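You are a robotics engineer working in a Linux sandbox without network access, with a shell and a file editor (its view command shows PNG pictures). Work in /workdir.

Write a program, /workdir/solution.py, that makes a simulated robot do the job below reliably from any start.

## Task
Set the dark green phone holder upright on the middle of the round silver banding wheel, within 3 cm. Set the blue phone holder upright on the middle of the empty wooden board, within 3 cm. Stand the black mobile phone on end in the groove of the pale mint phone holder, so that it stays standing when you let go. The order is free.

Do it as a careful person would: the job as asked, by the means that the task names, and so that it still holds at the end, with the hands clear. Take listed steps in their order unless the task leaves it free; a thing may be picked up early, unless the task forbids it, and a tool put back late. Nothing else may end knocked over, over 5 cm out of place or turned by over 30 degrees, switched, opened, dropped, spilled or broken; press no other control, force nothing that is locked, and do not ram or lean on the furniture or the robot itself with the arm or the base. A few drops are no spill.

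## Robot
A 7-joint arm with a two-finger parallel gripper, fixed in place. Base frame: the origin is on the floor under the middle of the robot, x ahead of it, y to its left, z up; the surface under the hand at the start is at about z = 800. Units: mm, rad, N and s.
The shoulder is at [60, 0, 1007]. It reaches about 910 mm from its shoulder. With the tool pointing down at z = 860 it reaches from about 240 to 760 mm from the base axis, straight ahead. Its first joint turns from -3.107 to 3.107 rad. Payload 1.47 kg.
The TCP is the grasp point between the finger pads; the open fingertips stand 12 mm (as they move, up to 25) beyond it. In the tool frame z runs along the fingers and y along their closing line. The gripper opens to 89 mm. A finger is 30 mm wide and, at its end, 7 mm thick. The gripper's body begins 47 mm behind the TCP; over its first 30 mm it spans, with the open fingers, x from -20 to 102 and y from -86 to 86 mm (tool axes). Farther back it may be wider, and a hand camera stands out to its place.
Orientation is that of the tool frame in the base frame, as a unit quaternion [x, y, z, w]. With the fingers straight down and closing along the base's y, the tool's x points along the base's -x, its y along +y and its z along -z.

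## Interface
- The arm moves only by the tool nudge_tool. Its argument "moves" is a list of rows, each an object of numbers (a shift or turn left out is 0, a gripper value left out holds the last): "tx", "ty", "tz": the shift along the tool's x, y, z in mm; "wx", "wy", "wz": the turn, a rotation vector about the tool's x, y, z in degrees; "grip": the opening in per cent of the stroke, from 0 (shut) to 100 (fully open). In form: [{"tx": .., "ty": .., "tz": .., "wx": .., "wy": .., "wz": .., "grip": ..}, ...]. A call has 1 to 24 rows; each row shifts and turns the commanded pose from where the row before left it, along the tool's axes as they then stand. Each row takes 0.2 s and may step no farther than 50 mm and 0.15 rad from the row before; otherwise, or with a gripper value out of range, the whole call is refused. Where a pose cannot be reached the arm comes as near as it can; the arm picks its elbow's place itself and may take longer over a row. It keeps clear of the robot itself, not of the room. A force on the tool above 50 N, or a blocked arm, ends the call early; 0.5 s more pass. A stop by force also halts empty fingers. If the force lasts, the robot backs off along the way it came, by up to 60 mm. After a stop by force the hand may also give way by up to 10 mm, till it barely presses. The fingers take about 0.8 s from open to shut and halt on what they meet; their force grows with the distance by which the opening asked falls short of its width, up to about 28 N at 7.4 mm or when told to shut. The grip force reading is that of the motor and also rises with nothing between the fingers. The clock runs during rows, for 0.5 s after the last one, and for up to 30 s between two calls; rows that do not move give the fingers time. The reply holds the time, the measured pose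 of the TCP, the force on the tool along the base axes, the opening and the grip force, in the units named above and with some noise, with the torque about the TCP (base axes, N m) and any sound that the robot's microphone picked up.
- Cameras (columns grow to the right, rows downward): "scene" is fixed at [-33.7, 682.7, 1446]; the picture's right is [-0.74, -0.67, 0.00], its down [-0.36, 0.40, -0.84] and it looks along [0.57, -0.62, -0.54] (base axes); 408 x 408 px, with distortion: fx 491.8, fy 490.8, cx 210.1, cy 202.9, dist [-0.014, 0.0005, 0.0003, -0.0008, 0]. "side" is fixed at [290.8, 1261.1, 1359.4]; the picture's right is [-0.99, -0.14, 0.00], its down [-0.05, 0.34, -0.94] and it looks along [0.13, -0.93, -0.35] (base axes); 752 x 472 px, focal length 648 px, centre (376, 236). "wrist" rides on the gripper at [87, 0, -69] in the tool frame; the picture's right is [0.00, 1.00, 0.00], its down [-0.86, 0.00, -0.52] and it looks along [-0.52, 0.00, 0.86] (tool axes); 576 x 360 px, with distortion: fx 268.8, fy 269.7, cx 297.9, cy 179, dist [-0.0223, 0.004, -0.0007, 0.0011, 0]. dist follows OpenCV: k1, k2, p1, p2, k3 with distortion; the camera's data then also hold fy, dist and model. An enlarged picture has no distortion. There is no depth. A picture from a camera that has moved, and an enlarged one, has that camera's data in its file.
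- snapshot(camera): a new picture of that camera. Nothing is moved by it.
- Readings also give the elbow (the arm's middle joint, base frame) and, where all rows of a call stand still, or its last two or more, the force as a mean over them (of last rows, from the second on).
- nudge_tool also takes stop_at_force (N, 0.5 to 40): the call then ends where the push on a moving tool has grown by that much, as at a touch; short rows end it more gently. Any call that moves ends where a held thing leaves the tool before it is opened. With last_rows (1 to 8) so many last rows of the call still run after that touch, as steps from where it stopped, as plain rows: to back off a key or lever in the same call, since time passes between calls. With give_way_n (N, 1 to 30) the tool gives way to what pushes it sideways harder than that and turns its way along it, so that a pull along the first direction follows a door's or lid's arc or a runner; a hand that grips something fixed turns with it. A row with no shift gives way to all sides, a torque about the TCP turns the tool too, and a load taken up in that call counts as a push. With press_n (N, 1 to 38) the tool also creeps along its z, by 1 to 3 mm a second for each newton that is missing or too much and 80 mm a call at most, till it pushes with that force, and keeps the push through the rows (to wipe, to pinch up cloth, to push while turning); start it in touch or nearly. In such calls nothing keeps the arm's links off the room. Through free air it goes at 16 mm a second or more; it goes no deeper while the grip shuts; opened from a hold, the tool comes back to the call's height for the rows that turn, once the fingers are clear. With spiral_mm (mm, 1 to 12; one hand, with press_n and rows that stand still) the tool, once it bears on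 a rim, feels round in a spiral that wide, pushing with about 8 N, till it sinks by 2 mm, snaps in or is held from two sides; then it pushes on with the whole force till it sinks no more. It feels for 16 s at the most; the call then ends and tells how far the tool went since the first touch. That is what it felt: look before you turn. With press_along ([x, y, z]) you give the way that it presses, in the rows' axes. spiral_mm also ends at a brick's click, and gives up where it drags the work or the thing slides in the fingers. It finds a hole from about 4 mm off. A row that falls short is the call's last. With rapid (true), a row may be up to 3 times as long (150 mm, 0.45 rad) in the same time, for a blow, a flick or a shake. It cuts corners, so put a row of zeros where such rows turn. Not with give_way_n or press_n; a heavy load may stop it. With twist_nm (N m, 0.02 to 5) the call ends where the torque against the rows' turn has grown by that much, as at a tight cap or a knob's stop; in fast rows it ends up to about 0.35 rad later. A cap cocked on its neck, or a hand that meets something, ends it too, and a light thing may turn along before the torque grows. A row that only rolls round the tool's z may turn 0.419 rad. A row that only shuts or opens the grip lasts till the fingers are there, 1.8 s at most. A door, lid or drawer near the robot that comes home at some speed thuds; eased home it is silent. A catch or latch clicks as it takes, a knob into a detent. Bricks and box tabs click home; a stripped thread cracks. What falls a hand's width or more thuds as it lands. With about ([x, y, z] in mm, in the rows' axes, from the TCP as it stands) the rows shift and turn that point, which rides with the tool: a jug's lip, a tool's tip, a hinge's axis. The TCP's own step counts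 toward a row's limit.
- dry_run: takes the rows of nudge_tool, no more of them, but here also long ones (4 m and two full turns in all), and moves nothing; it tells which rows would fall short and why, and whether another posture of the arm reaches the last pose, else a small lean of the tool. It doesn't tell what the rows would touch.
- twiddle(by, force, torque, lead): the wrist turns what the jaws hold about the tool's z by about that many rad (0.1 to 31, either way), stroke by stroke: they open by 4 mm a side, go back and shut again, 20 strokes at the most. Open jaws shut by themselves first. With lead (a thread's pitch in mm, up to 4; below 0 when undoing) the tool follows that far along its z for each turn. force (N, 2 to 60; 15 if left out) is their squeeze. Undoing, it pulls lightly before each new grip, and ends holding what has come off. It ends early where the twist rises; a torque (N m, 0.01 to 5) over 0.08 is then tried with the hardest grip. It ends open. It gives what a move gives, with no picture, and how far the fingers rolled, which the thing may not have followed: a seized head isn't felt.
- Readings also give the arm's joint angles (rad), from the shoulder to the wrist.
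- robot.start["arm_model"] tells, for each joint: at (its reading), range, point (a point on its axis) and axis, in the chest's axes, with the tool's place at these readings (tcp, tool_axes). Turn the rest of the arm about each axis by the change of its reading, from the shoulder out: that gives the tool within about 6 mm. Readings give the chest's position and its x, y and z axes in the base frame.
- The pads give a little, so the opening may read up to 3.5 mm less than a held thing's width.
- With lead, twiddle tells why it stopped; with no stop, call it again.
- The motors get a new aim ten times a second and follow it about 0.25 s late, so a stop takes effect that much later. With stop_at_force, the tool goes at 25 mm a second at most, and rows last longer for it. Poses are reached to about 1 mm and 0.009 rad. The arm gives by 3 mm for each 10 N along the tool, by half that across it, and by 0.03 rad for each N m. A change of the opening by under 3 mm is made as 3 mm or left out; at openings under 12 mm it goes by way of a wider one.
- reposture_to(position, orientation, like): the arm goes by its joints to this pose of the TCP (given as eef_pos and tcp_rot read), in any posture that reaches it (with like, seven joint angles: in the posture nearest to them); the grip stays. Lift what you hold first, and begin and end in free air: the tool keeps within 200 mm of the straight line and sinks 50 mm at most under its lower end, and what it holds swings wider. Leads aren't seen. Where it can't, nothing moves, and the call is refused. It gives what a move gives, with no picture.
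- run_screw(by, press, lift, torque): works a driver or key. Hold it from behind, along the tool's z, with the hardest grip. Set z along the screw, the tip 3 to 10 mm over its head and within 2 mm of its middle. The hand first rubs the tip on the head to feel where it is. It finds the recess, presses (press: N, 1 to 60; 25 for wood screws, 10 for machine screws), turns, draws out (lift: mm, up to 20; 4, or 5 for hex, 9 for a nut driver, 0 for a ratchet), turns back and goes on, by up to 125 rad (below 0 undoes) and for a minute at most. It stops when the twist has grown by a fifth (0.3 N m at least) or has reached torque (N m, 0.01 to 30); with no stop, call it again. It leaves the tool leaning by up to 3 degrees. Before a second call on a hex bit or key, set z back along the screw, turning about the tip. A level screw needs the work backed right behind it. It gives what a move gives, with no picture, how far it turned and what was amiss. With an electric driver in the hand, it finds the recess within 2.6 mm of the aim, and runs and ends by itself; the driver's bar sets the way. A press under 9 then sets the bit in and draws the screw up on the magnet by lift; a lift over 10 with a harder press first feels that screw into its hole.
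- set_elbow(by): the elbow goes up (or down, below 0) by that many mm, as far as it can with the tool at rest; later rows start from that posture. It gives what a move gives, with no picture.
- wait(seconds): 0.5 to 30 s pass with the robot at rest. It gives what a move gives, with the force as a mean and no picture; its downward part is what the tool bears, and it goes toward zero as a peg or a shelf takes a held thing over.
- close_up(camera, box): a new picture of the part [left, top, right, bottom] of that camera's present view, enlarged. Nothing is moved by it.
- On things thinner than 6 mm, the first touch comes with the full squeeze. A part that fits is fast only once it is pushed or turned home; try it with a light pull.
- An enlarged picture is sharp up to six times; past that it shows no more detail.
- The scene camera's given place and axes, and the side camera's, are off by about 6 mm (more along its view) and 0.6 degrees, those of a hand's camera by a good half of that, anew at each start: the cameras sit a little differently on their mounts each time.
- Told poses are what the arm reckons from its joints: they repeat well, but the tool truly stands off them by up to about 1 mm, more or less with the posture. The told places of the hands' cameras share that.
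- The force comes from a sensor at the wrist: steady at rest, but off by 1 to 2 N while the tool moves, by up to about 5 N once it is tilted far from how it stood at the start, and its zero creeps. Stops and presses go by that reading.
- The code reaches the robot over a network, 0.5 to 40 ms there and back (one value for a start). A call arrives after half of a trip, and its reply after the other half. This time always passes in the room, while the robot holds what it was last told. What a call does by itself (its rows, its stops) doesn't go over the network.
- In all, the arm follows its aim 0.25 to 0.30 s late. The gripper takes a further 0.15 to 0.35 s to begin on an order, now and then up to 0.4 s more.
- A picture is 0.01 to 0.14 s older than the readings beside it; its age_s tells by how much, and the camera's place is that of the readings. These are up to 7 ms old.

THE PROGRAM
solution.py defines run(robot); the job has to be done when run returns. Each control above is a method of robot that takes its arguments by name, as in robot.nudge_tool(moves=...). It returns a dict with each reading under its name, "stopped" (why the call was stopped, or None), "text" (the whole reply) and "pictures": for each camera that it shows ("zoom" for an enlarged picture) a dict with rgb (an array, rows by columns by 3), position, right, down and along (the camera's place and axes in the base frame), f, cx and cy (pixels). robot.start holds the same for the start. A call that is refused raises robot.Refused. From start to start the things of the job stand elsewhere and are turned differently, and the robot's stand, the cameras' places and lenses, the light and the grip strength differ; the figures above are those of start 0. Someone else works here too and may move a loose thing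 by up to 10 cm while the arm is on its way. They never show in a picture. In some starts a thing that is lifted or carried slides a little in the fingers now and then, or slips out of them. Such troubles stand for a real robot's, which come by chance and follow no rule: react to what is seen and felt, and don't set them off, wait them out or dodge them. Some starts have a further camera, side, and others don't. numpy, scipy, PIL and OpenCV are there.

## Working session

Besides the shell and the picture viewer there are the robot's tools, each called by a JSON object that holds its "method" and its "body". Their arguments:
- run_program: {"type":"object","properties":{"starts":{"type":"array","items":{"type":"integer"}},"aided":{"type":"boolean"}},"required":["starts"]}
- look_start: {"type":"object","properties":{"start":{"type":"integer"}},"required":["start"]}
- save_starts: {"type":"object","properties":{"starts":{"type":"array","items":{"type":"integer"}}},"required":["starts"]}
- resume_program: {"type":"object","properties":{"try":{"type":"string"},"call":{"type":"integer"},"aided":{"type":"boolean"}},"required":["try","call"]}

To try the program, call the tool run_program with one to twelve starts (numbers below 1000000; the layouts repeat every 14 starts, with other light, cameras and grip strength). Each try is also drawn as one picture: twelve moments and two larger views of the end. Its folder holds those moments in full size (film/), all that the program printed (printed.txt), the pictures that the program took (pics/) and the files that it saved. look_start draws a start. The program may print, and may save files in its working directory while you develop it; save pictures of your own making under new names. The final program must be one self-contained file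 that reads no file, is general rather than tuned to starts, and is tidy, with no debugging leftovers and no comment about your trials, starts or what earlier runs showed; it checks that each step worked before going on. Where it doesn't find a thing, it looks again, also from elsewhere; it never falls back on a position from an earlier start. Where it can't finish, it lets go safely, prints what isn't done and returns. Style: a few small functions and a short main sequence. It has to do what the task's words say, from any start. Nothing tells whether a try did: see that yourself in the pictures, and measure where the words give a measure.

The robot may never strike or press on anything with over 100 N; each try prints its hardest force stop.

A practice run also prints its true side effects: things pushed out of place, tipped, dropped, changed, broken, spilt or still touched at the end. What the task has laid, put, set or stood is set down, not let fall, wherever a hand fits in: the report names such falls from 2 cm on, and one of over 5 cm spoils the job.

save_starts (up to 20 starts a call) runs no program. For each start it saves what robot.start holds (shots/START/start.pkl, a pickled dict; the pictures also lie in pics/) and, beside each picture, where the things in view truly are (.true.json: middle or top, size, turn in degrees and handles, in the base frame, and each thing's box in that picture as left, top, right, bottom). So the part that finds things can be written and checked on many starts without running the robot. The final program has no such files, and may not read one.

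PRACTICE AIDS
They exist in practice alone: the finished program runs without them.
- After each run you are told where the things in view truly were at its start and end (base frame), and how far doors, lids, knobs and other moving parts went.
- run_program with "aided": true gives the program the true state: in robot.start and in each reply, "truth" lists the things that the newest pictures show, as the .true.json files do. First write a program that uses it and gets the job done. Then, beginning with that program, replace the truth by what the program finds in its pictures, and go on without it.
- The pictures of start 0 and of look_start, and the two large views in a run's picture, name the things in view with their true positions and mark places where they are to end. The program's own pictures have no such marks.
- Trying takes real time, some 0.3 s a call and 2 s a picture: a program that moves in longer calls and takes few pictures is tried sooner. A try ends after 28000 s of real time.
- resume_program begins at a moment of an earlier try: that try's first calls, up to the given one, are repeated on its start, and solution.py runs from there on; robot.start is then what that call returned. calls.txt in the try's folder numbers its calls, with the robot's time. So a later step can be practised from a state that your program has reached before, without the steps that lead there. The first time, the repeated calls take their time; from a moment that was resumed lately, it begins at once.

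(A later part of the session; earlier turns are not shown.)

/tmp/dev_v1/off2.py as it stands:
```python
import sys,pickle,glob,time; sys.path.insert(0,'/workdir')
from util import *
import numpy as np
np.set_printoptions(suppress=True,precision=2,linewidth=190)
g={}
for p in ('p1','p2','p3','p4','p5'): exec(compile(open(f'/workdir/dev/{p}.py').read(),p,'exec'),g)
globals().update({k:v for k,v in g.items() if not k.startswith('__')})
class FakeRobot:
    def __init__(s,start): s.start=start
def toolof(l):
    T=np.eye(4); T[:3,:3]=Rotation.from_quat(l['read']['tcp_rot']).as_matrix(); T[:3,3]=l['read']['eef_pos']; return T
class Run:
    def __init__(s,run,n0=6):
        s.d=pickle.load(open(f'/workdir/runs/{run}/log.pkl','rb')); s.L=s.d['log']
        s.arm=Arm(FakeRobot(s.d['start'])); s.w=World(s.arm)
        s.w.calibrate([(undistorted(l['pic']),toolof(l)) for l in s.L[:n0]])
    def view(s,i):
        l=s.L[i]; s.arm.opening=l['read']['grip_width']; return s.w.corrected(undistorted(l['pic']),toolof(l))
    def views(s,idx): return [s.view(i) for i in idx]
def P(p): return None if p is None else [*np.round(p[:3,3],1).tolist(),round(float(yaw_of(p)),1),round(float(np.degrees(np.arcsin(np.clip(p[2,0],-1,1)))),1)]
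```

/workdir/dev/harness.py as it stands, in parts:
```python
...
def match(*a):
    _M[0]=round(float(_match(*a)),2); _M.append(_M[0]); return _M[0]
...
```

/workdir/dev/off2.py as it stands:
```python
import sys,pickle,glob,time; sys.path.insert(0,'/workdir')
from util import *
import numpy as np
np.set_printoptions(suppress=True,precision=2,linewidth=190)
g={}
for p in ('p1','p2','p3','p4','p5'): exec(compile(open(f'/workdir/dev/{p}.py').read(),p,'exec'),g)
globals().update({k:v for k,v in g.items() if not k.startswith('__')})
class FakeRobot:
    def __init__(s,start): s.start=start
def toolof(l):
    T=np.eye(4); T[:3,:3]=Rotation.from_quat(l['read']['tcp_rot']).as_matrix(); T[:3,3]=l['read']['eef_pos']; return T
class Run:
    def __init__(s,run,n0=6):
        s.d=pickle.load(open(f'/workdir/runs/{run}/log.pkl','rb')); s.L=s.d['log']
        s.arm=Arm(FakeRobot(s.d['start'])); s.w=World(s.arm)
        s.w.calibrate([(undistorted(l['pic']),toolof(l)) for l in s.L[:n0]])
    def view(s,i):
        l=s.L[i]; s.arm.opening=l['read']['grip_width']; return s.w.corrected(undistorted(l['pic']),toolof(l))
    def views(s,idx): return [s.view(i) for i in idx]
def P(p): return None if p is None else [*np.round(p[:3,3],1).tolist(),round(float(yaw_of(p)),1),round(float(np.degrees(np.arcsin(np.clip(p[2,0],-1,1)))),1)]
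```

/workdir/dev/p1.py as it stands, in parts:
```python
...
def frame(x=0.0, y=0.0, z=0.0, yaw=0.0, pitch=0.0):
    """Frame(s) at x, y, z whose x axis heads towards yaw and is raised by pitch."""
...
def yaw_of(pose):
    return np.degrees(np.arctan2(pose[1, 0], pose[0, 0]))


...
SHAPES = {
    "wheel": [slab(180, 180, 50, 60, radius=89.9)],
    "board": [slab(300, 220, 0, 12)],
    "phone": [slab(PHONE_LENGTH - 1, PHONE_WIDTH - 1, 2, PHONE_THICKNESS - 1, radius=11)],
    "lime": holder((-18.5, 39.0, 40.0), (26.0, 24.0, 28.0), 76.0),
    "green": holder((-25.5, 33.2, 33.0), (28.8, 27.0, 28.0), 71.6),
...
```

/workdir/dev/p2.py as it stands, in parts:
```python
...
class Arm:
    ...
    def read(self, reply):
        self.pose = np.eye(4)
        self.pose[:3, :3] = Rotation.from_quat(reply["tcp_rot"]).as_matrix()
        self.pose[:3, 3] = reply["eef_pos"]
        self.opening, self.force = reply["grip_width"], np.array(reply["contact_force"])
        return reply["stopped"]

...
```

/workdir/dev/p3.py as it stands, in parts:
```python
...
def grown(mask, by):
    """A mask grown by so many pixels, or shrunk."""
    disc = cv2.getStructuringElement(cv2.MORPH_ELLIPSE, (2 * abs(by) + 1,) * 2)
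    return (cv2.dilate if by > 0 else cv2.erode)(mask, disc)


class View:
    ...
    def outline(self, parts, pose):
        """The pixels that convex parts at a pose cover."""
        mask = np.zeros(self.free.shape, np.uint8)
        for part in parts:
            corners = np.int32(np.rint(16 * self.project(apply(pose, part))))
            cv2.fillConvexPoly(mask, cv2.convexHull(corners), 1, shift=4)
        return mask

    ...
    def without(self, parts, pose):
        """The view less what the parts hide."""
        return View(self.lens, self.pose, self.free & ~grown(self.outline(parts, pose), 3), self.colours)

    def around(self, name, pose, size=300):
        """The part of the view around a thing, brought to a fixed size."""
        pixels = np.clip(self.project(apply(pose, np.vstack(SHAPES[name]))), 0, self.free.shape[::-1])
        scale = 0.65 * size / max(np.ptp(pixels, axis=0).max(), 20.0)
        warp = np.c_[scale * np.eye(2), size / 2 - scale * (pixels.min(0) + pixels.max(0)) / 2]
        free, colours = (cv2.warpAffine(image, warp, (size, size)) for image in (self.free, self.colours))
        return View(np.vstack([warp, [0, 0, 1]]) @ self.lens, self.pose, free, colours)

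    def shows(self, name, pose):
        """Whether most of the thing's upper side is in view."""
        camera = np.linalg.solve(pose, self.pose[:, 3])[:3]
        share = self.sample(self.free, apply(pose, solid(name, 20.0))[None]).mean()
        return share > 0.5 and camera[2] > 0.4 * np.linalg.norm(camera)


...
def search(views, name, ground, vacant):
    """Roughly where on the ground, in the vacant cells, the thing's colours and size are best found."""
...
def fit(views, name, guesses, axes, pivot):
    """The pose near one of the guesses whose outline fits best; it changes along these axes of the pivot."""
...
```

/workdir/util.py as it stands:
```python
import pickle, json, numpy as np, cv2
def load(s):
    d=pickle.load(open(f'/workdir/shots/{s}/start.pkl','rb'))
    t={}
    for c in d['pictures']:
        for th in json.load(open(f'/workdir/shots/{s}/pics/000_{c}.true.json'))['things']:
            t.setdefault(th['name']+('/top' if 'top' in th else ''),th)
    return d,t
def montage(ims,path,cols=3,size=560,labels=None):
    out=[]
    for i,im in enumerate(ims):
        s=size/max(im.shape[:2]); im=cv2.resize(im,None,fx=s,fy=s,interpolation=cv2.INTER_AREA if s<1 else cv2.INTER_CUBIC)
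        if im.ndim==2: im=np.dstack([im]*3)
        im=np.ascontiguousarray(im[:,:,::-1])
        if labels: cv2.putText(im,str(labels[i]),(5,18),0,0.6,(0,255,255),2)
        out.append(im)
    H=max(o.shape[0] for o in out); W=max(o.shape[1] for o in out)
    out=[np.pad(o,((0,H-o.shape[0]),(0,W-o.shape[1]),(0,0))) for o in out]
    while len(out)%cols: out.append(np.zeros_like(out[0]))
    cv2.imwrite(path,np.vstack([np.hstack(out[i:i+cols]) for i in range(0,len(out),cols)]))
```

{"method": "run_program", "body": {"starts": [1,2,4,6,19,10,12,13], "aided": true}}

```text
start 1: the program ran to its end; ended at 202 s after 149 calls; force stops 0; side effects: none; picture: runs/011_start1/film.png
truly, at the start (base frame, mm): dark green phone holder middle [705.0, 256.0, 817.0], turned 82.0 degrees; banding wheel top top [690.0, -170.0, 860.0], turned -90.0 degrees; blue phone holder middle [753.0, 76.0, 818.0], turned 134.0 degrees; ware board top [368.0, -89.0, 812.0], turned -85.0 degrees; mobile phone middle [565.0, 178.0, 805.0], turned -35.0 degrees; mint phone holder groove top [480.0, 350.0, 806.0], turned -90.0 degrees; ware board middle [368.0, -89.0, 806.0], turned -85.0 degrees; needle tool middle [611.0, 21.0, 805.0], turned -138.0 degrees; banding wheel middle [690.0, -170.0, 854.0], turned to 0.0 degrees (shut 0.0, open 360.0); banding wheel base middle [690.0, -170.0, 820.0], turned -90.0 degrees
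truly, at the end (base frame, mm): dark green phone holder middle [705.0, 256.0, 817.0], turned 82.0 degrees; banding wheel top top [690.0, -170.0, 860.0], turned -90.0 degrees; blue phone holder middle [753.0, 76.0, 818.0], turned 134.0 degrees; ware board top [368.0, -89.0, 812.0], turned -85.0 degrees; mobile phone middle [481.0, 434.0, 829.0], turned 0.0 degrees; mint phone holder groove top [481.0, 349.0, 806.0], turned -90.0 degrees; needle tool middle [611.0, 21.0, 805.0], turned -138.0 degrees; mint phone holder middle [481.0, 358.0, 820.0], turned -90.0 degrees; lime green phone holder middle [825.0, 325.0, 820.0], turned -171.0 degrees; banding wheel middle [690.0, -170.0, 854.0], turned to 0.0 degrees (shut 0.0, open 360.0)
truly, parts that move: banding wheel turns from 0 (shut) to 360 (open) degrees: 0 at the start, 0 to 0 on the way, 0 at the end; kiln door latch turns from 0 (shut) to 90 (open) degrees: -0 at the start, -0 to -0 on the way, -0 at the end; volume up button slides from 0 (shut) to 1 (open) mm: -0 at the start, -0 to -0 on the way, -0 at the end; volume down button slides from 0 (shut) to 1 (open) mm: -0 at the start, -0 to -0 on the way, -0 at the end; phone side button slides from 0 (shut) to 1 (open) mm: -0 at the start, -0 to -0 on the way, -0 at the end
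dropping at 20 [480.2, 426.4, 880.6, 90.0, 14.1]
Setback: dropped
  refused 87 reposture_to it found no way there; nothing moved
  refused 89 reposture_to it found no way there; nothing moved
Setback: it found no way there; nothing moved
  refused 121 reposture_to it found no way there; nothing moved
  refused 123 reposture_to it found no way there; nothing moved
Setback: it found no way there; nothing moved
Not done: the phone is not on the mint holder.

start 2: the program ran to its end; ended at 192 s after 147 calls; force stops 0; side effects: none; picture: runs/011_start2/film.png
truly, at the start (base frame, mm): dark green phone holder middle [734.0, 132.0, 817.0], turned 74.0 degrees; banding wheel top top [640.0, -120.0, 860.0], turned -90.0 degrees; blue phone holder middle [695.0, 250.0, 818.0], turned 4.0 degrees; ware board top [316.0, 61.0, 812.0], turned -84.0 degrees; mobile phone middle [586.0, 305.0, 806.0], turned -3.0 degrees; mint phone holder groove top [430.0, 400.0, 806.0], turned -90.0 degrees; bisque phone holder middle [500.0, -299.0, 818.0], turned -10.0 degrees; banding wheel middle [640.0, -120.0, 854.0], turned to 0.0 degrees (shut 0.0, open 360.0); damp clay phone holder middle [640.0, -301.0, 819.0], turned 10.0 degrees; banding wheel base middle [640.0, -120.0, 820.0], turned -90.0 degrees; ware board middle [316.0, 61.0, 806.0], turned -84.0 degrees; phone charging pad middle [580.0, -465.0, 805.0], turned -90.0 degrees; needle tool middle [561.0, 71.0, 805.0], turned -138.0 degrees
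truly, at the end (base frame, mm): dark green phone holder middle [734.0, 132.0, 817.0], turned 74.0 degrees; banding wheel top top [640.0, -120.0, 860.0], turned -90.0 degrees; blue phone holder middle [695.0, 250.0, 818.0], turned 4.0 degrees; ware board top [316.0, 61.0, 812.0], turned -84.0 degrees; mobile phone middle [414.0, 482.0, 829.0], turned -2.0 degrees; mint phone holder groove top [432.0, 398.0, 806.0], turned -90.0 degrees; needle tool middle [561.0, 71.0, 805.0], turned -138.0 degrees; banding wheel middle [640.0, -120.0, 854.0], turned to 0.0 degrees (shut 0.0, open 360.0); lime green phone holder middle [775.0, 375.0, 820.0], turned -171.0 degrees; black glaze brush middle [814.0, -25.0, 806.0], turned -87.0 degrees; banding wheel base middle [640.0, -120.0, 820.0], turned -90.0 degrees; mint glaze jar lid middle [973.0, 155.0, 889.0], turned -96.0 degrees; lime glaze jar lid middle [965.0, 270.0, 889.0], turned -90.0 degrees; red glaze brush middle [859.0, -20.0, 806.0], turned -82.0 degrees; mint phone holder middle [432.0, 407.0, 820.0], turned -90.0 degrees; ware board middle [316.0, 61.0, 806.0], turned -84.0 degrees
truly, parts that move: banding wheel turns from 0 (shut) to 360 (open) degrees: 0 at the start, 0 to 0 on the way, 0 at the end; kiln power switch turns from -12 (shut) to 12 (open) degrees: -12 at the start, -12 to -12 on the way, -12 at the end; volume down button slides from 0 (shut) to 1 (open) mm: -0 at the start, -0 to -0 on the way, -0 at the end; phone side button slides from 0 (shut) to 1 (open) mm: -0 at the start, -0 to -0 on the way, -0 at the end; volume up button slides from 0 (shut) to 1 (open) mm: -0 at the start, -0 to -0 on the way, -0 at the end
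dropping at 21 [429.6, 471.4, 899.0, 90.0, 28.5]
Setback: dropped
  refused 85 reposture_to it found no way there; nothing moved
  refused 87 reposture_to it found no way there; nothing moved
Setback: it found no way there; nothing moved
  refused 119 reposture_to it found no way there; nothing moved
  refused 121 reposture_to it found no way there; nothing moved
Setback: it found no way there; nothing moved
Not done: the phone is not on the mint holder.

start 4: the program ran to its end; ended at 206 s after 150 calls; force stops 0; side effects: none; picture: runs/011_start4/film.png
truly, at the start (base frame, mm): dark green phone holder middle [803.0, 158.0, 817.0], turned -138.0 degrees; banding wheel top top [640.0, -220.0, 860.0], turned -90.0 degrees; blue phone holder middle [709.0, 37.0, 818.0], turned -118.0 degrees; ware board top [352.0, -94.0, 812.0], turned -99.0 degrees; mobile phone middle [581.0, 351.0, 805.0], turned 143.0 degrees; mint phone holder groove top [430.0, 300.0, 806.0], turned -90.0 degrees; ware board middle [352.0, -94.0, 806.0], turned -99.0 degrees; banding wheel middle [640.0, -220.0, 854.0], turned to 0.0 degrees (shut 0.0, open 360.0); bisque phone holder middle [500.0, -399.0, 818.0], turned -10.0 degrees; banding wheel base middle [640.0, -220.0, 820.0], turned -90.0 degrees; needle tool middle [561.0, -29.0, 805.0], turned -138.0 degrees; damp clay phone holder middle [639.0, -401.0, 819.0], turned 10.0 degrees
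truly, at the end (base frame, mm): dark green phone holder middle [803.0, 158.0, 817.0], turned -138.0 degrees; banding wheel top top [640.0, -220.0, 860.0], turned -90.0 degrees; blue phone holder middle [709.0, 37.0, 818.0], turned -118.0 degrees; ware board top [352.0, -94.0, 812.0], turned -99.0 degrees; mobile phone middle [430.0, 321.0, 878.0], turned 0.0 degrees; mint phone holder groove top [430.0, 294.0, 806.0], turned -90.0 degrees; phone side button middle [469.0, 329.0, 898.0], slid to -0.0 (shut 0.0, open 1.0); needle tool middle [561.0, -29.0, 805.0], turned -138.0 degrees; lime green phone holder middle [775.0, 275.0, 820.0], turned -171.0 degrees; mint phone holder middle [430.0, 302.0, 820.0], turned -90.0 degrees; lime glaze jar lid middle [965.0, 170.0, 889.0], turned -90.0 degrees; mint glaze jar lid middle [973.0, 55.0, 889.0], turned -96.0 degrees; green glaze jar lid middle [973.0, 285.0, 889.0], turned -81.0 degrees; lime glaze jar middle [965.0, 170.0, 846.0], turned -90.0 degrees
truly, parts that move: banding wheel turns from 0 (shut) to 360 (open) degrees: 0 at the start, 0 to 0 on the way, 0 at the end; kiln door latch turns from 0 (shut) to 90 (open) degrees: -0 at the start, -0 to -0 on the way, -0 at the end; phone side button slides from 0 (shut) to 1 (open) mm: -0 at the start, -0 to -0 on the way, -0 at the end; volume down button slides from 0 (shut) to 1 (open) mm: -0 at the start, -0 to -0 on the way, -0 at the end; volume up button slides from 0 (shut) to 1 (open) mm: -0 at the start, -0 to -0 on the way, -0 at the end
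dropping at 23 [430.8, 345.9, 927.2, 90.5, 58.1]
Setback: dropped
Done: both holders are in place and the phone stands in the groove.

start 6: the program ran to its end; ended at 174 s after 135 calls; force stops 0; side effects: none; picture: runs/011_start6/film.png
truly, at the start (base frame, mm): dark green phone holder middle [704.0, 264.0, 817.0], turned -92.0 degrees; banding wheel top top [640.0, -120.0, 860.0], turned -90.0 degrees; blue phone holder middle [807.0, 194.0, 818.0], turned 81.0 degrees; ware board top [304.0, 114.0, 812.0], turned -106.0 degrees; mobile phone middle [551.0, 263.0, 805.0], turned -32.0 degrees; mint phone holder groove top [430.0, 400.0, 806.0], turned -90.0 degrees; banding wheel middle [640.0, -120.0, 854.0], turned to 0.0 degrees (shut 0.0, open 360.0); banding wheel base middle [640.0, -120.0, 820.0], turned -90.0 degrees; bisque phone holder middle [500.0, -299.0, 818.0], turned -10.0 degrees; needle tool middle [561.0, 71.0, 805.0], turned -138.0 degrees; ware board middle [304.0, 114.0, 806.0], turned -106.0 degrees; damp clay phone holder middle [639.0, -301.0, 819.0], turned 10.0 degrees; black glaze brush middle [814.0, -25.0, 806.0], turned -87.0 degrees; bisque test tile middle [780.0, -270.0, 803.0], turned -86.0 degrees
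truly, at the end (base frame, mm): dark green phone holder middle [704.0, 264.0, 817.0], turned -92.0 degrees; banding wheel top top [640.0, -120.0, 860.0], turned -90.0 degrees; blue phone holder middle [807.0, 194.0, 818.0], turned 81.0 degrees; ware board top [304.0, 114.0, 812.0], turned -106.0 degrees; mobile phone middle [450.0, 469.0, 832.0], turned 0.0 degrees; mint phone holder groove top [432.0, 399.0, 806.0], turned -90.0 degrees; needle tool middle [561.0, 71.0, 805.0], turned -138.0 degrees; banding wheel middle [640.0, -120.0, 854.0], turned to 0.0 degrees (shut 0.0, open 360.0); lime green phone holder middle [775.0, 375.0, 820.0], turned -171.0 degrees; black glaze brush middle [814.0, -25.0, 806.0], turned -87.0 degrees; banding wheel base middle [640.0, -120.0, 820.0], turned -90.0 degrees; mint glaze jar lid middle [973.0, 155.0, 889.0], turned -96.0 degrees; lime glaze jar lid middle [965.0, 270.0, 889.0], turned -90.0 degrees; red glaze brush middle [859.0, -20.0, 806.0], turned -82.0 degrees; mint phone holder middle [432.0, 408.0, 820.0], turned -90.0 degrees; ware board middle [304.0, 114.0, 806.0], turned -106.0 degrees
truly, parts that move: banding wheel turns from 0 (shut) to 360 (open) degrees: 0 at the start, 0 to 0 on the way, 0 at the end; kiln door latch turns from 0 (shut) to 90 (open) degrees: -0 at the start, -0 to -0 on the way, -0 at the end; kiln power switch turns from -12 (shut) to 12 (open) degrees: -12 at the start, -12 to -12 on the way, -12 at the end; phone side button slides from 0 (shut) to 1 (open) mm: -0 at the start, -0 to -0 on the way, -0 at the end; volume down button slides from 0 (shut) to 1 (open) mm: -0 at the start, -0 to -0 on the way, -0 at the end; volume up button slides from 0 (shut) to 1 (open) mm: -0 at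 the start, -0 to -0 on the way, -0 at the end
dropping at 15 [454.3, 434.4, 861.5, 83.9, -0.2]
Setback: dropped
Setback: the mint holder is not to be seen
Setback: the mint holder is not to be seen
Not done: the phone is not on the mint holder.

start 19: the program ran to its end; ended at 112 s after 87 calls; force stops 0; side effects: holder green tipped; picture: runs/011_start19/film.png
truly, at the start (base frame, mm): dark green phone holder middle [693.0, -21.0, 817.0], turned 113.0 degrees; banding wheel top top [640.0, -220.0, 860.0], turned -90.0 degrees; blue phone holder middle [600.0, 184.0, 818.0], turned 40.0 degrees; ware board top [322.0, -73.0, 812.0], turned -93.0 degrees; mobile phone middle [620.0, 327.0, 805.0], turned -125.0 degrees; mint phone holder groove top [430.0, 300.0, 806.0], turned -90.0 degrees; ware board middle [322.0, -73.0, 806.0], turned -93.0 degrees; banding wheel middle [640.0, -220.0, 854.0], turned to 0.0 degrees (shut 0.0, open 360.0); needle tool middle [561.0, -29.0, 805.0], turned -138.0 degrees; banding wheel base middle [640.0, -220.0, 820.0], turned -90.0 degrees; bisque phone holder middle [500.0, -399.0, 818.0], turned -10.0 degrees
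truly, at the end (base frame, mm): dark green phone holder middle [727.0, -122.0, 837.0], turned 162.0 degrees; banding wheel top top [640.0, -220.0, 860.0], turned -89.0 degrees; blue phone holder middle [600.0, 184.0, 818.0], turned 40.0 degrees; ware board top [322.0, -73.0, 812.0], turned -93.0 degrees; mobile phone middle [620.0, 327.0, 805.0], turned -125.0 degrees; mint phone holder groove top [430.0, 300.0, 806.0], turned -90.0 degrees; mint phone holder middle [430.0, 308.0, 820.0], turned -90.0 degrees; lime green phone holder middle [775.0, 275.0, 820.0], turned -171.0 degrees; slab guide stick middle [630.0, 622.0, 815.0], turned -90.0 degrees; slab guide stick middle [658.0, 630.0, 815.0], turned -91.0 degrees; thick dowel middle [789.0, 560.0, 813.0], turned -86.0 degrees; clay slab middle [520.0, 630.0, 815.0]; slab board middle [565.0, 630.0, 806.0], turned -90.0 degrees; blue glaze jar lid middle [965.0, 400.0, 889.0], turned -81.0 degrees; thin dowel middle [833.0, 570.0, 807.0], turned -93.0 degrees; green glaze jar lid middle [973.0, 285.0, 889.0], turned -81.0 degrees
truly, parts that move: banding wheel turns from 0 (shut) to 360 (open) degrees: 0 at the start, 0 to 0.7 on the way, 0.7 at the end; kiln door latch turns from 0 (shut) to 90 (open) degrees: -0 at the start, -0 to -0 on the way, -0 at the end; kiln power switch turns from -12 (shut) to 12 (open) degrees: -12 at the start, -12 to -12 on the way, -12 at the end
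dropping at 10 [665.7, -130.1, 891.2, 113.7, -0.8]
Setback: dropped
Not done: the dark green holder is not on the banding wheel.

start 10: the program ran to its end; ended at 91 s after 72 calls; force stops 0; side effects: holder green tipped; picture: runs/011_start10/film.png
truly, at the start (base frame, mm): dark green phone holder middle [735.0, -78.0, 817.0], turned -113.0 degrees; banding wheel top top [640.0, -370.0, 860.0], turned -90.0 degrees; blue phone holder middle [806.0, 225.0, 818.0], turned -89.0 degrees; ware board top [324.0, -253.0, 812.0], turned 6.0 degrees; mobile phone middle [599.0, 72.0, 805.0], turned 171.0 degrees; mint phone holder groove top [430.0, 150.0, 806.0], turned -90.0 degrees; ware board middle [324.0, -253.0, 806.0], turned 6.0 degrees; needle tool middle [561.0, -179.0, 805.0], turned -138.0 degrees; banding wheel middle [640.0, -370.0, 854.0], turned to 0.0 degrees (shut 0.0, open 360.0); banding wheel base middle [640.0, -370.0, 820.0], turned -90.0 degrees; bisque phone holder middle [500.0, -549.0, 818.0], turned -10.0 degrees; damp clay phone holder middle [639.0, -551.0, 819.0], turned 10.0 degrees
truly, at the end (base frame, mm): dark green phone holder middle [688.0, -259.0, 840.0], turned -115.0 degrees; banding wheel top top [640.0, -370.0, 860.0], turned -88.0 degrees; blue phone holder middle [806.0, 225.0, 818.0], turned -89.0 degrees; ware board top [324.0, -253.0, 812.0], turned 6.0 degrees; mobile phone middle [599.0, 72.0, 805.0], turned 171.0 degrees; mint phone holder groove top [430.0, 150.0, 806.0], turned -90.0 degrees; lime green phone holder middle [775.0, 125.0, 820.0], turned -171.0 degrees; mint phone holder middle [430.0, 158.0, 820.0], turned -90.0 degrees; green glaze jar lid middle [973.0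, 135.0, 889.0], turned -81.0 degrees; blue glaze jar lid middle [965.0, 250.0, 889.0], turned -81.0 degrees; lime glaze jar lid middle [965.0, 20.0, 889.0], turned -90.0 degrees; thick dowel middle [789.0, 410.0, 813.0], turned -86.0 degrees; slab guide stick middle [630.0, 472.0, 815.0], turned -90.0 degrees; needle tool middle [561.0, -179.0, 805.0], turned -138.0 degrees
truly, parts that move: banding wheel turns from 0 (shut) to 360 (open) degrees: 0 at the start, 0 to 2.4 on the way, 2.4 at the end; volume up button slides from 0 (shut) to 1 (open) mm: -0 at the start, -0 to -0 on the way, -0 at the end; volume down button slides from 0 (shut) to 1 (open) mm: -0 at the start, -0 to -0 on the way, -0 at the end
dropping at 12 [673.4, -269.8, 879.0, -112.8, 6.8]
Setback: dropped
Not done: the dark green holder is not on the banding wheel.

start 12: the program ran to its end; ended at 120 s after 92 calls; force stops 0; side effects: holder green tipped; holder green was dropped, not set down; picture: runs/011_start12/film.png
truly, at the start (base frame, mm): dark green phone holder middle [693.0, 175.0, 817.0], turned -3.0 degrees; banding wheel top top [640.0, -170.0, 860.0], turned -90.0 degrees; blue phone holder middle [697.0, 67.0, 818.0], turned 0.0 degrees; ware board top [344.0, 126.0, 812.0], turned 92.0 degrees; mobile phone middle [553.0, 296.0, 805.0], turned -4.0 degrees; mint phone holder groove top [430.0, 350.0, 806.0], turned -90.0 degrees; banding wheel middle [640.0, -170.0, 854.0], turned to 0.0 degrees (shut 0.0, open 360.0); bisque phone holder middle [500.0, -349.0, 818.0], turned -10.0 degrees; banding wheel base middle [640.0, -170.0, 820.0], turned -90.0 degrees; damp clay phone holder middle [639.0, -351.0, 819.0], turned 10.0 degrees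; needle tool middle [561.0, 21.0, 805.0], turned -138.0 degrees
truly, at the end (base frame, mm): dark green phone holder middle [671.0, 8.0, 826.0], turned -6.0 degrees; banding wheel top top [640.0, -170.0, 860.0], turned -95.0 degrees; blue phone holder middle [698.0, 69.0, 818.0], turned 0.0 degrees; ware board top [344.0, 126.0, 812.0], turned 92.0 degrees; mobile phone middle [553.0, 296.0, 805.0], turned -4.0 degrees; mint phone holder groove top [430.0, 350.0, 806.0], turned -90.0 degrees; mint phone holder middle [430.0, 358.0, 820.0], turned -90.0 degrees; lime green phone holder middle [775.0, 325.0, 820.0], turned -171.0 degrees; slab guide stick middle [630.0, 672.0, 815.0], turned -90.0 degrees; thick dowel middle [790.0, 610.0, 813.0], turned -86.0 degrees; slab guide stick middle [658.0, 680.0, 815.0], turned -91.0 degrees; clay slab middle [520.0, 680.0, 815.0]; blue glaze jar lid middle [965.0, 450.0, 889.0], turned -81.0 degrees; slab board middle [565.0, 680.0, 806.0], turned -90.0 degrees; green glaze jar lid middle [973.0, 335.0, 889.0], turned -81.0 degrees
truly, parts that move: banding wheel turns from 0 (shut) to 360 (open) degrees: 0 at the start, -4.7 to 0 on the way, -4.7 at the end; kiln door latch turns from 0 (shut) to 90 (open) degrees: -0 at the start, -0 to -0 on the way, -0 at the end; kiln power switch turns from -12 (shut) to 12 (open) degrees: -12 at the start, -12 to -12 on the way, -12 at the end; phone side button slides from 0 (shut) to 1 (open) mm: -0 at the start, -0 to -0 on the way, -0 at the end
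dropping at 14 [652.4, -83.2, 884.4, -3.2, -2.0]
Setback: dropped
Not done: the dark green holder is not on the banding wheel.

start 13: the program ran to its end; ended at 115 s after 90 calls; force stops 0; side effects: holder green tipped; holder green was dropped, not set down; picture: runs/011_start13/film.png
truly, at the start (base frame, mm): dark green phone holder middle [664.0, -13.0, 817.0], turned -163.0 degrees; banding wheel top top [640.0, -370.0, 860.0], turned -90.0 degrees; blue phone holder middle [832.0, -31.0, 818.0], turned 146.0 degrees; ware board top [327.0, -64.0, 812.0], turned -81.0 degrees; mobile phone middle [611.0, 149.0, 805.0], turned -105.0 degrees; mint phone holder groove top [430.0, 150.0, 806.0], turned -90.0 degrees; ware board middle [327.0, -64.0, 806.0], turned -81.0 degrees; needle tool middle [561.0, -179.0, 805.0], turned -138.0 degrees; banding wheel middle [640.0, -370.0, 854.0], turned to 0.0 degrees (shut 0.0, open 360.0); mint phone holder middle [430.0, 158.0, 820.0], turned -90.0 degrees; banding wheel base middle [640.0, -370.0, 820.0], turned -90.0 degrees
truly, at the end (base frame, mm): dark green phone holder middle [721.0, -189.0, 814.0], turned 60.0 degrees; banding wheel top top [640.0, -370.0, 860.0], turned -83.0 degrees; blue phone holder middle [832.0, -31.0, 818.0], turned 146.0 degrees; ware board top [327.0, -64.0, 812.0], turned -81.0 degrees; mobile phone middle [611.0, 149.0, 805.0], turned -105.0 degrees; mint phone holder groove top [430.0, 150.0, 806.0], turned -90.0 degrees; slab guide stick middle [630.0, 472.0, 815.0], turned -90.0 degrees; slab guide stick middle [658.0, 480.0, 815.0], turned -91.0 degrees; clay slab middle [520.0, 480.0, 815.0]; slab board middle [565.0, 480.0, 806.0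], turned -90.0 degrees; thick dowel middle [789.0, 410.0, 813.0], turned -86.0 degrees; rolling pin middle [725.0, 600.0, 828.0], turned -88.0 degrees; thin dowel middle [833.0, 420.0, 807.0], turned -93.0 degrees; mint phone holder middle [430.0, 158.0, 820.0], turned -90.0 degrees; carved texture roller middle [803.0, 579.0, 812.0], turned -78.0 degrees; water spray bottle trigger middle [995.0, 465.0, 980.0], turned to -0.0 degrees (shut 0.0, open 20.0)
truly, parts that move: banding wheel turns from 0 (shut) to 360 (open) degrees: 0 at the start, 0 to 7.2 on the way, 7.2 at the end; phone side button slides from 0 (shut) to 1 (open) mm: -0 at the start, -0 to -0 on the way, -0 at the end; water spray bottle trigger turns from 0 (shut) to 20 (open) degrees: -0 at the start, -0 to -0 on the way, -0 at the end
dropping at 13 [646.8, -265.5, 886.3, -142.5, 4.8]
Setback: dropped
Not done: the dark green holder is not on the banding wheel.
```

```bash
cd /workdir; cat > /tmp/a.py <<'EOF'
import sys; sys.path.insert(0,'/workdir/dev')
from off2 import *
import re,ast
for d in sorted(glob.glob('/workdir/runs/00[678]_*'),key=lambda s:int(s.split('start')[1])):
    run=d.split('/')[-1]; s=int(run.split('start')[1]); ev=open(d+'/events.txt').read().splitlines()
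    k=[i for i,l in enumerate(ev) if 'confirm mint' in l][-1]; n=int(ev[k].split()[0])
    get=lambda l: frame(*ast.literal_eval(re.search(r'\[.*?\]',l).group()))
    phone=get(ev[k-1]); close=get([l for l in ev[:k] if 'locate mint 1 ' in l][-1]); sur=get([l for l in ev[:k] if re.search('locate mint (6|7)',l)][-1])
    r=Run(run); i=[i for i,l in enumerate(r.L) if l['n']==n][0]; v=r.view(i).without(SHAPES['phone'],phone)
    t=load(s%14)[1]['mint phone holder groove/top']['top']; T=np.array([t[0],t[1]+8])
    out=[]
    for gs in (sur,sur@frame(9,-7,0,8)):
        V=[v.around('mint',gs)]; p=fit(V,'mint',[gs],[0,1,5],frame(*gs[:3,3])); out+=[p[:2,3]-T,round(yaw_of(p)+90,1),round(float(match(V,'mint',p)),2)]
    print(s,'survey',sur[:2,3]-T,'close',close[:2,3]-T,round(yaw_of(close)+90,1),'confirm',*out,v.shows('mint',sur))
    if s in(0,4,11): cv2.imwrite(f'/tmp/c{s}.png',r.L[i]['pic']['rgb'][...,::-1])
EOF
python3 /tmp/a.py
```

```text
0 survey [2.3 1.2] close [1.1 0.4] 0.1 confirm [1.33 0.1 ] -0.7 0.9 [ 1.3  -0.03] -0.8 0.9 False
1 survey [-1.2  1. ] close [-0.5 -0.1] -0.1 confirm [-0.71 -0.65] -0.2 0.87 [-0.92 -0.92] -0.0 0.87 False
2 survey [-1.7  2. ] close [-0.7  0.7] -0.1 confirm [-0.55 -0.52] -0.1 0.97 [-0.77 -0.41] 0.5 0.97 False
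3 survey [1.  1.5] close [0.8 0.1] 0.1 confirm [-0.26 -0.55] -0.6 0.8 [-0.33 -0.24] -0.6 0.8 False
4 survey [0.1 0. ] close [ 0.6 -0.6] -0.1 confirm [ 0.79 -0.41] -0.1 0.95 [ 1.21 -0.37] -0.8 0.94 False
5 survey [-3.9 -1. ] close [-3.  -1.7] 1.0 confirm [-3.67 -1.84] 0.8 0.9 [-3.58 -1.98] 0.9 0.9 False
6 survey [0.3 3. ] close [-0.1  0.9] 0.0 confirm [-0.15 -0.32] -0.3 0.89 [-0.14 -0.48] -0.3 0.89 False
7 survey [-0.9  0.2] close [-0.5 -0.4] 0.2 confirm [-1.17 -0.07] 0.1 0.92 [-1.12 -0.21] 0.0 0.92 False
8 survey [-0.2  1.4] close [-0.5  0.2] 0.0 confirm [-0.67 -0.76] 0.1 0.95 [-0.69 -0.83] 0.1 0.96 False
9 survey [-0.1 -0.3] close [ 0.1 -0.7] -0.1 confirm [-0.32 -1.46] 0.6 0.94 [-0.12 -1.26] 0.0 0.94 False
10 survey [-1.8  1. ] close [-1.   0.3] -0.2 confirm [-0.65 -0.54] -0.2 0.87 [-0.65 -0.47] -0.1 0.87 False
11 survey [-0.4  0. ] close [ 0.4 -0.6] 0.0 confirm [-0.56 -1.01] -0.5 0.83 [-0.54 -1.14] -0.2 0.83 False
12 survey [0.  0.8] close [-0.1  0.3] -0.2 confirm [-1.22 -0.53] -0.3 0.93 [-1.19 -0.62] -0.2 0.93 False
13 survey [0.3 1.2] close [ 0.1 -0.8] -0.6 confirm [-1.16 -2.05] -0.4 0.93 [-1.07 -2.18] -0.6 0.93 False
14 survey [ 3.3 -0.1] close [1.1 0. ] 0.0 confirm [ 0.79 -0.32] 0.4 0.8 [ 0.84 -0.17] 0.4 0.8 False
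15 survey [0.4 1.9] close [0.  0.9] -0.3 confirm [-0.62 -0.38] -0.8 0.91 [-0.75 -0.09] -0.5 0.91 False
16 survey [0.  2.3] close [-0.1  0.7] -0.1 confirm [ 0.06 -0.08] -0.1 0.97 [ 0.03 -0.36] -0.1 0.97 False
17 survey [0.8 0. ] close [ 0.2 -0.3] 0.1 confirm [-0.22 -0.51] -0.4 0.95 [-0.19 -0.6 ] -0.5 0.95 False
18 survey [0.  2.6] close [-0.2  1.5] 0.1 confirm [0.12 0.63] -0.7 0.96 [0.04 0.66] -0.6 0.96 False
19 survey [-0.9  1.2] close [-0.2  0.2] -0.3 confirm [-0.62  0.18] -0.4 0.78 [-0.68  0.01] -0.6 0.78 False
20 survey [-1.6  1.9] close [-0.7  0.4] -0.1 confirm [-0.64 -0.65] -0.2 0.94 [-0.81 -0.44] 0.1 0.94 False
21 survey [-0.5 -2.2] close [-0.1 -1.7] -0.2 confirm [ 0.28 -1.54] -0.1 0.96 [ 0.2  -1.46] -0.3 0.96 False
22 survey [-0.1 -1. ] close [-0.7 -1.1] -0.4 confirm [-2.17 -1.13] -0.5 0.89 [-2.2 -1. ] -1.0 0.89 False
23 survey [-0.3  1.6] close [-0.1  0.3] -0.1 confirm [-0.41 -1.25] -0.3 0.97 [-0.46 -1.16] -0.1 0.97 False
24 survey [ 2.4 -0.1] close [0.8 0. ] 0.3 confirm [ 0.53 -0.46] -0.8 0.86 [ 0.62 -0.62] -0.5 0.86 False
25 survey [0.  1.6] close [-0.1  0.6] 0.0 confirm [-0.56  0.44] 0.6 0.84 [-0.69  0.7 ] 0.5 0.84 False
```

```bash
cd /workdir; cat > /tmp/a.py <<'EOF'
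import sys; sys.path.insert(0,'/workdir/dev')
from off2 import *
import re,ast
for d in sorted(glob.glob('/workdir/runs/00[678]_*'),key=lambda s:int(s.split('start')[1])):
    run=d.split('/')[-1]; s=int(run.split('start')[1]); ev=open(d+'/events.txt').read().splitlines(); r=Run(run); row=f'{s:2d}'
    for name,base,tn in (('green','wheel','banding wheel top/top'),('blue','board','ware board/top')):
        ks=[i for i,l in enumerate(ev) if 'confirm '+base in l]
        if not ks: continue
        k=ks[-1]; n=int(ev[k].split()[0])
        get=lambda l: frame(*ast.literal_eval(re.search(r'\[.*?\]',l).group()))
        held=get(ev[k-1]); sur=get([l for l in ev[:k] if re.search(f'locate {base} (6|7)',l)][-1])
        i=[i for i,l in enumerate(r.L) if l['n']==n][0]; v=r.view(i).without(SHAPES[name],held)
        T=np.array(load(s%14)[1][tn]['top'][:2]); row+=' | '+base
        for gs in (sur,frame(60,-50)@sur,frame(-70,-40)@sur,frame(0,35)@sur):
            V=[v.around(base,gs)]; p=fit(V,base,[gs],[0,1] if base=='wheel' else [0,1,5],frame(*gs[:3,3])); row+=' (%3.0f %3.0f %.1f %.1f)'%(*(p[:2,3]-T),match(V,base,gs),match(V,base,p))
    print(row)
EOF
python3 /tmp/a.py
```

```text
 0 | wheel ( -1   1 0.9 0.9) ( -1   1 0.6 1.0) ( -0   0 -0.1 1.0) ( -1   1 0.4 0.9) | board (  1   6 1.0 1.0) (  1   5 -0.0 1.0) ( -4  27 -0.1 0.6) (  1   5 0.8 1.0)
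 1 | wheel ( -1  -1 0.9 0.9) ( -1  -0 -0.1 0.9) (  0  -0 0.0 1.0) ( -1  -1 0.7 0.9) | board ( -1  -4 0.9 0.9) (  2 -25 0.1 0.9) ( -0  -4 -0.0 0.9) ( -1  -5 0.6 0.9)
 2 | wheel ( -0   0 0.9 0.9) ( -1   1 -0.1 0.9) (  0   0 0.1 0.9) ( -0   0 0.7 0.9) | board ( -1   1 0.9 0.9) ( -0  -4 0.1 0.9) (-34 -54 -0.1 0.6) ( -0  -4 0.6 0.9)
 3 | wheel (  0  -0 0.9 1.0) (  0  -0 0.1 1.0) (  0  -0 -0.1 1.0) (  1  -0 0.4 1.0) | board ( -3   0 0.7 0.8) ( -3  -0 0.2 0.7) ( -2  -0 0.2 0.7) ( -2  -0 0.5 0.8)
 4 | wheel ( -1  -0 0.9 1.0) ( -1  -0 0.0 0.9) ( -0  -0 -0.2 0.9) ( -0  -0 0.4 0.9) | board (  2  -1 0.9 0.9) (-10   4 0.1 0.8) (  1  -3 0.1 0.9) (  2  -3 0.5 0.9)
 5 | wheel ( -0  -1 0.9 0.9) ( -1  -1 -0.0 0.9) (  0  -0 -0.2 0.9) (  0  -1 0.6 0.9) | board (  0   1 0.8 0.8) (  1   0 -0.0 0.9) (  1   0 -0.1 0.9) (  1  -1 0.7 0.9)
 6 | wheel ( -0   0 0.9 0.9) (  0   0 0.1 0.9) (  0   0 0.0 0.9) (  0   0 0.5 0.9) | board (  1   7 1.0 1.0) ( -1   3 -0.4 1.0) (-13 -44 -0.1 1.0) (  2  11 0.7 1.0)
 7 | wheel ( -2   1 0.9 0.9) ( -3   1 0.5 0.9) ( -1   1 -0.1 0.9) ( -2   1 0.3 0.9) | board (  0  -1 0.8 0.8) (  1  -2 0.1 0.8) (  1  -1 0.0 0.8) (  0  -1 0.5 0.8)
 8 | wheel (  0  -1 1.0 1.0) ( -0  -1 0.3 1.0) (  0  -0 -0.0 1.0) (  0  -1 0.2 1.0) | board ( -0  -5 0.9 0.9) (  4 -33 0.1 0.9) ( -0  -7 0.1 0.9) ( -4  26 0.9 0.9)
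 9 | wheel ( -0  -1 0.8 0.8) ( -1  -0 0.1 0.7) (-20 -59 0.1 -0.1) ( -0  -1 0.5 0.7) | board (  2  -1 0.9 0.9) (  1  -1 -0.2 0.9) ( 39  42 -0.2 0.7) ( -0  14 0.9 0.9)
10 | wheel (  1   1 0.9 0.9) ( -0  -0 0.0 0.9) (  2   1 0.1 0.9) (  1   1 0.2 0.9) | board ( -3   0 0.9 0.9) ( -3  -0 0.0 0.9) ( -3   0 0.1 0.9) ( -3  -1 0.6 0.9)
11 | wheel ( -0  -1 0.8 0.8) ( -1  -1 -0.1 0.8) (  1  -1 0.1 0.9) ( -0  -1 0.6 0.8) | board ( -1  -3 0.9 1.0) ( -1  -2 -0.0 1.0) (-49  28 0.1 0.7) ( -1  -2 0.7 1.0)
12 | wheel ( -1  -1 0.9 0.9) ( -2  -1 0.2 0.9) (  1   1 0.0 0.9) ( -1  -1 0.2 0.9) | board ( -2  -3 0.9 0.9) ( -1 -40 0.1 0.9) ( -1 -26 0.0 0.9) ( -3  47 0.9 0.9)
13 | wheel ( -1  -1 0.8 0.8) ( -1  -1 -0.1 0.8) ( -0  -1 0.2 0.8) ( -1  -1 0.3 0.8) | board (  1   1 1.0 1.0) (  1   1 -0.1 1.0) (  1   1 -0.1 1.0) (  1   1 0.6 1.0)
14 | wheel (  0   1 0.9 0.9) ( -0   1 0.6 0.9) ( -0   1 -0.2 1.0) ( -0   2 0.3 0.9) | board (  2   5 0.9 1.0) (  2   5 -0.0 1.0) (-13   9 -0.0 0.8) (  2   5 0.8 1.0)
15 | wheel ( -0   0 0.9 0.9) ( -0   0 -0.1 1.0) (  1   0 -0.0 1.0) (  0   0 0.7 0.9) | board ( -0   5 0.8 0.9) ( -0   6 0.1 0.9) (-18   6 0.0 0.7) (  0   5 0.8 0.9)
16 | wheel (  0  -0 0.9 0.9) ( -0   1 -0.1 0.9) (  1   1 -0.0 1.0) (  0   0 0.7 0.9) | board ( -0  -1 0.8 0.8) ( -0  -1 0.1 0.8) (-44 -47 -0.0 0.6) ( -0  -1 0.6 0.8)
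17 | wheel ( -0  -1 1.0 1.0) ( -1  -1 -0.0 1.0) ( -0  -0 -0.0 1.0) ( -0  -1 0.5 1.0) | board ( -1  -0 0.8 0.8) (  1   1 0.1 0.8) ( -0   0 0.2 0.8) ( -1  -1 0.6 0.8)
18 | wheel (  1   0 1.0 1.0) (  1   0 0.1 1.0) (-70 -40 0.2 0.2) (  1   0 0.4 1.0) | board ( -0  -1 0.9 0.9) ( -0  -1 -0.1 0.9) ( -0  -1 0.1 0.9) (  0  -2 0.8 0.9)
19 | wheel (  1  -0 0.9 0.9) (  0  -0 0.1 0.9) (  1  -0 -0.2 0.9) (  1  -1 0.6 0.9) | board (  1   1 0.8 0.9) (  1   2 -0.0 0.9) (  1   1 -0.1 0.9) (  1   0 0.7 0.9)
20 | wheel (  0  -0 0.9 0.9) ( -0  -1 0.1 0.9) (  0  -1 0.1 0.9) (  0  -1 0.1 0.9) | board (  1   2 1.0 1.0) (  1   4 -0.4 1.0) (-17 -64 -0.2 1.0) (  3  11 0.6 1.0)
21 | wheel ( -2  -0 0.9 0.9) ( -2  -0 0.4 0.9) ( -0  -0 -0.1 0.9) ( -2  -0 0.3 0.9) | board (  0  -3 0.9 0.9) ( -1  -3 0.0 0.9) ( -0  -3 -0.2 0.9) (  0  -3 0.6 0.9)
22 | wheel ( -1  -1 0.9 0.9) ( -1  -1 -0.1 0.9) ( -1  -0 -0.1 0.9) ( -1  -1 0.3 0.9) | board ( -2  -2 1.0 1.0) ( -2 -13 -0.1 1.0) (  1   4 0.0 1.0) ( -3   6 0.9 1.0)
23 | wheel (  1  -0 1.0 1.0) (  1   0 0.1 1.0) (  1  -1 0.0 1.0) (  0  -0 0.2 1.0) | board (  1  -2 0.4 0.4) (  1  -1 -0.0 0.4) (  1  -1 0.1 0.3) ( -3  30 0.4 0.4)
24 | wheel (  0  -0 0.9 1.0) ( -1  -1 -0.2 1.0) (  0  -0 0.3 1.0) (  0  -0 0.3 1.0) | board (  0  -1 0.9 0.9) ( 13  10 0.0 0.7) (  0  -1 0.1 0.9) (  3  -1 0.5 0.9)
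25 | wheel ( -1   1 0.9 0.9) ( -2   1 -0.1 0.9) ( -1   1 0.0 0.9) ( -1   1 0.1 0.9)
```

```bash
cd /workdir; cat > /tmp/a.py <<'EOF'
import sys; sys.path.insert(0,'/workdir/dev')
from off2 import *
import re,ast
ims=[];rows=[]
for d in sorted(glob.glob('/workdir/runs/00[678]_*'),key=lambda s:int(s.split('start')[1])):
    run=d.split('/')[-1]; s=int(run.split('start')[1]); ev=open(d+'/events.txt').read().splitlines(); r=Run(run); row=f'{s:2d}'
    for name,base in (('green','wheel'),('blue','board'),('phone','mint')):
        ks=[i for i,l in enumerate(ev) if 'confirm '+base in l]
        if not ks: continue
        k=ks[-1]; n=int(ev[k].split()[0])
        get=lambda l: frame(*ast.literal_eval(re.search(r'\[.*?\]',l).group()))
        held=get(ev[k-1]); sur=get([l for l in ev[:k] if re.search(f'locate {base} (6|7)',l)][-1])
        i=[i for i,l in enumerate(r.L) if l['n']==n][0]; v=r.view(i).without(SHAPES[name],held)
        m=(grown(v.outline(SHAPES[base],sur),-4)&v.free)>0
        row+=f' | {base} '+str(np.median(v.colours[m],0))
        if base=='board' and s in (23,9,3): ims.append(r.L[i]['pic']['rgb'])
    print(row,r.w.table_colour)
montage(ims,'/tmp/m.png',size=500)
EOF
python3 /tmp/a.py
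```

```text
 0 | wheel [0.23 0.33 0.82] | board [0.14 0.18 0.7 ] | mint [0.54 0.16 0.09] [-0.29 -0.42  4.45]
 1 | wheel [0.22 0.36 0.52] | board [0.12 0.17 0.66] | mint [0.56 0.19 0.08] [-0.3  -0.5   4.27]
 2 | wheel [0.22 0.34 0.47] | board [0.11 0.15 0.69] | mint [0.5  0.24 0.53] [-0.06 -0.36  4.56]
 3 | wheel [0.23 0.34 0.94] | board [0.14 0.18 0.78] | mint [ 0.58  0.17 -0.06] [-0.31 -0.47  4.26]
 4 | wheel [0.24 0.33 0.77] | board [0.12 0.13 0.61] | mint [0.53 0.25 0.53] [-0.29 -0.43  4.29]
 5 | wheel [0.24 0.32 0.51] | board [0.15 0.18 0.71] | mint [ 0.56  0.15 -0.  ] [-0.22 -0.39  4.35]
 6 | wheel [0.24 0.36 0.32] | board [0.13 0.18 0.68] | mint [0.55 0.28 0.45] [-0.28 -0.5   4.2 ]
 7 | wheel [0.25 0.34 0.92] | board [0.15 0.17 0.82] | mint [0.54 0.15 0.06] [-0.33 -0.43  4.46]
 8 | wheel [0.25 0.38 0.82] | board [0.15 0.2  0.75] | mint [0.56 0.23 0.31] [-0.31 -0.47  4.3 ]
 9 | wheel [0.21 0.32 0.23] | board [0.13 0.19 0.79] | mint [0.53 0.27 0.39] [-0.25 -0.46  4.38]
10 | wheel [0.24 0.35 0.69] | board [0.14 0.2  0.83] | mint [0.56 0.28 0.4 ] [-0.3  -0.49  4.3 ]
11 | wheel [0.23 0.3  0.47] | board [0.12 0.13 0.7 ] | mint [ 0.54  0.13 -0.04] [-0.26 -0.38  4.33]
12 | wheel [0.24 0.31 0.68] | board [0.12 0.13 0.66] | mint [0.54 0.14 0.16] [-0.24 -0.36  4.39]
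13 | wheel [0.25 0.35 0.53] | board [0.12 0.15 0.73] | mint [0.57 0.25 0.48] [-0.24 -0.43  4.23]
14 | wheel [0.23 0.34 0.71] | board [0.14 0.2  0.67] | mint [ 0.55  0.11 -0.1 ] [-0.37 -0.52  4.45]
15 | wheel [0.25 0.36 0.65] | board [0.16 0.2  0.62] | mint [0.56 0.18 0.03] [-0.41 -0.52  4.34]
16 | wheel [0.24 0.38 0.48] | board [0.13 0.18 0.69] | mint [0.53 0.28 0.55] [-0.3  -0.55  4.38]
17 | wheel [0.23 0.35 0.51] | board [0.13 0.19 0.75] | mint [0.54 0.18 0.26] [-0.27 -0.47  4.44]
18 | wheel [0.24 0.36 0.81] | board [0.15 0.19 0.76] | mint [0.54 0.26 0.42] [-0.33 -0.47  4.28]
19 | wheel [0.23 0.35 0.47] | board [0.15 0.22 0.66] | mint [ 0.59  0.15 -0.15] [-0.28 -0.5   4.33]
20 | wheel [0.24 0.36 0.49] | board [0.13 0.16 0.74] | mint [0.54 0.26 0.47] [-0.31 -0.46  4.34]
21 | wheel [0.24 0.36 0.8 ] | board [0.15 0.19 0.68] | mint [0.54 0.19 0.23] [-0.29 -0.46  4.32]
22 | wheel [0.25 0.36 0.65] | board [0.14 0.18 0.82] | mint [0.56 0.13 0.17] [-0.25 -0.46  4.32]
23 | wheel [0.23 0.35 0.63] | board [0.19 0.19 0.84] | mint [0.52 0.26 0.49] [-0.3  -0.48  4.61]
24 | wheel [0.23 0.32 0.75] | board [0.14 0.17 0.7 ] | mint [ 0.56  0.16 -0.03] [-0.27 -0.41  4.45]
25 | wheel [0.24 0.31 0.67] | mint [0.56 0.11 0.02] [-0.26 -0.37  4.41]
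```

View /tmp/m.png

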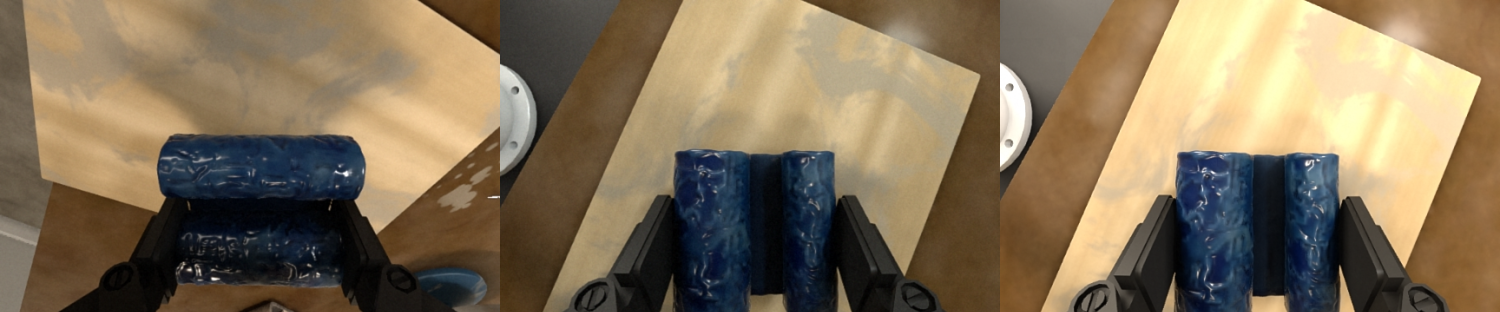

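{"method": "save_starts", "body": {"starts": [200,201,202,203,204,205,206,207,208,209,210,211,212,213,214,215,216,217,218,219]}}

```text
shots/200: start.pkl, pics/000_scene.true.json, pics/000_wrist.true.json, pics/000_side.true.json
shots/201: start.pkl, pics/000_scene.true.json, pics/000_wrist.true.json, pics/000_side.true.json
shots/202: start.pkl, pics/000_scene.true.json, pics/000_wrist.true.json, pics/000_side.true.json
shots/203: start.pkl, pics/000_scene.true.json, pics/000_wrist.true.json, pics/000_side.true.json
shots/204: start.pkl, pics/000_scene.true.json, pics/000_wrist.true.json, pics/000_side.true.json
shots/205: start.pkl, pics/000_scene.true.json, pics/000_wrist.true.json, pics/000_side.true.json
shots/206: start.pkl, pics/000_scene.true.json, pics/000_wrist.true.json, pics/000_side.true.json
shots/207: start.pkl, pics/000_scene.true.json, pics/000_wrist.true.json, pics/000_side.true.json
shots/208: start.pkl, pics/000_scene.true.json, pics/000_wrist.true.json, pics/000_side.true.json
shots/209: start.pkl, pics/000_scene.true.json, pics/000_wrist.true.json, pics/000_side.true.json
shots/210: start.pkl, pics/000_scene.true.json, pics/000_wrist.true.json, pics/000_side.true.json
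shots/211: start.pkl, pics/000_scene.true.json, pics/000_wrist.true.json, pics/000_side.true.json
shots/212: start.pkl, pics/000_scene.true.json, pics/000_wrist.true.json, pics/000_side.true.json
shots/213: start.pkl, pics/000_scene.true.json, pics/000_wrist.true.json, pics/000_side.true.json
shots/214: start.pkl, pics/000_scene.true.json, pics/000_wrist.true.json, pics/000_side.true.json
shots/215: start.pkl, pics/000_scene.true.json, pics/000_wrist.true.json, pics/000_side.true.json
shots/216: start.pkl, pics/000_scene.true.json, pics/000_wrist.true.json, pics/000_side.true.json
shots/217: start.pkl, pics/000_scene.true.json, pics/000_wrist.true.json, pics/000_side.true.json
shots/218: start.pkl, pics/000_scene.true.json, pics/000_wrist.true.json, pics/000_side.true.json
shots/219: start.pkl, pics/000_scene.true.json, pics/000_wrist.true.json, pics/000_side.true.json
```

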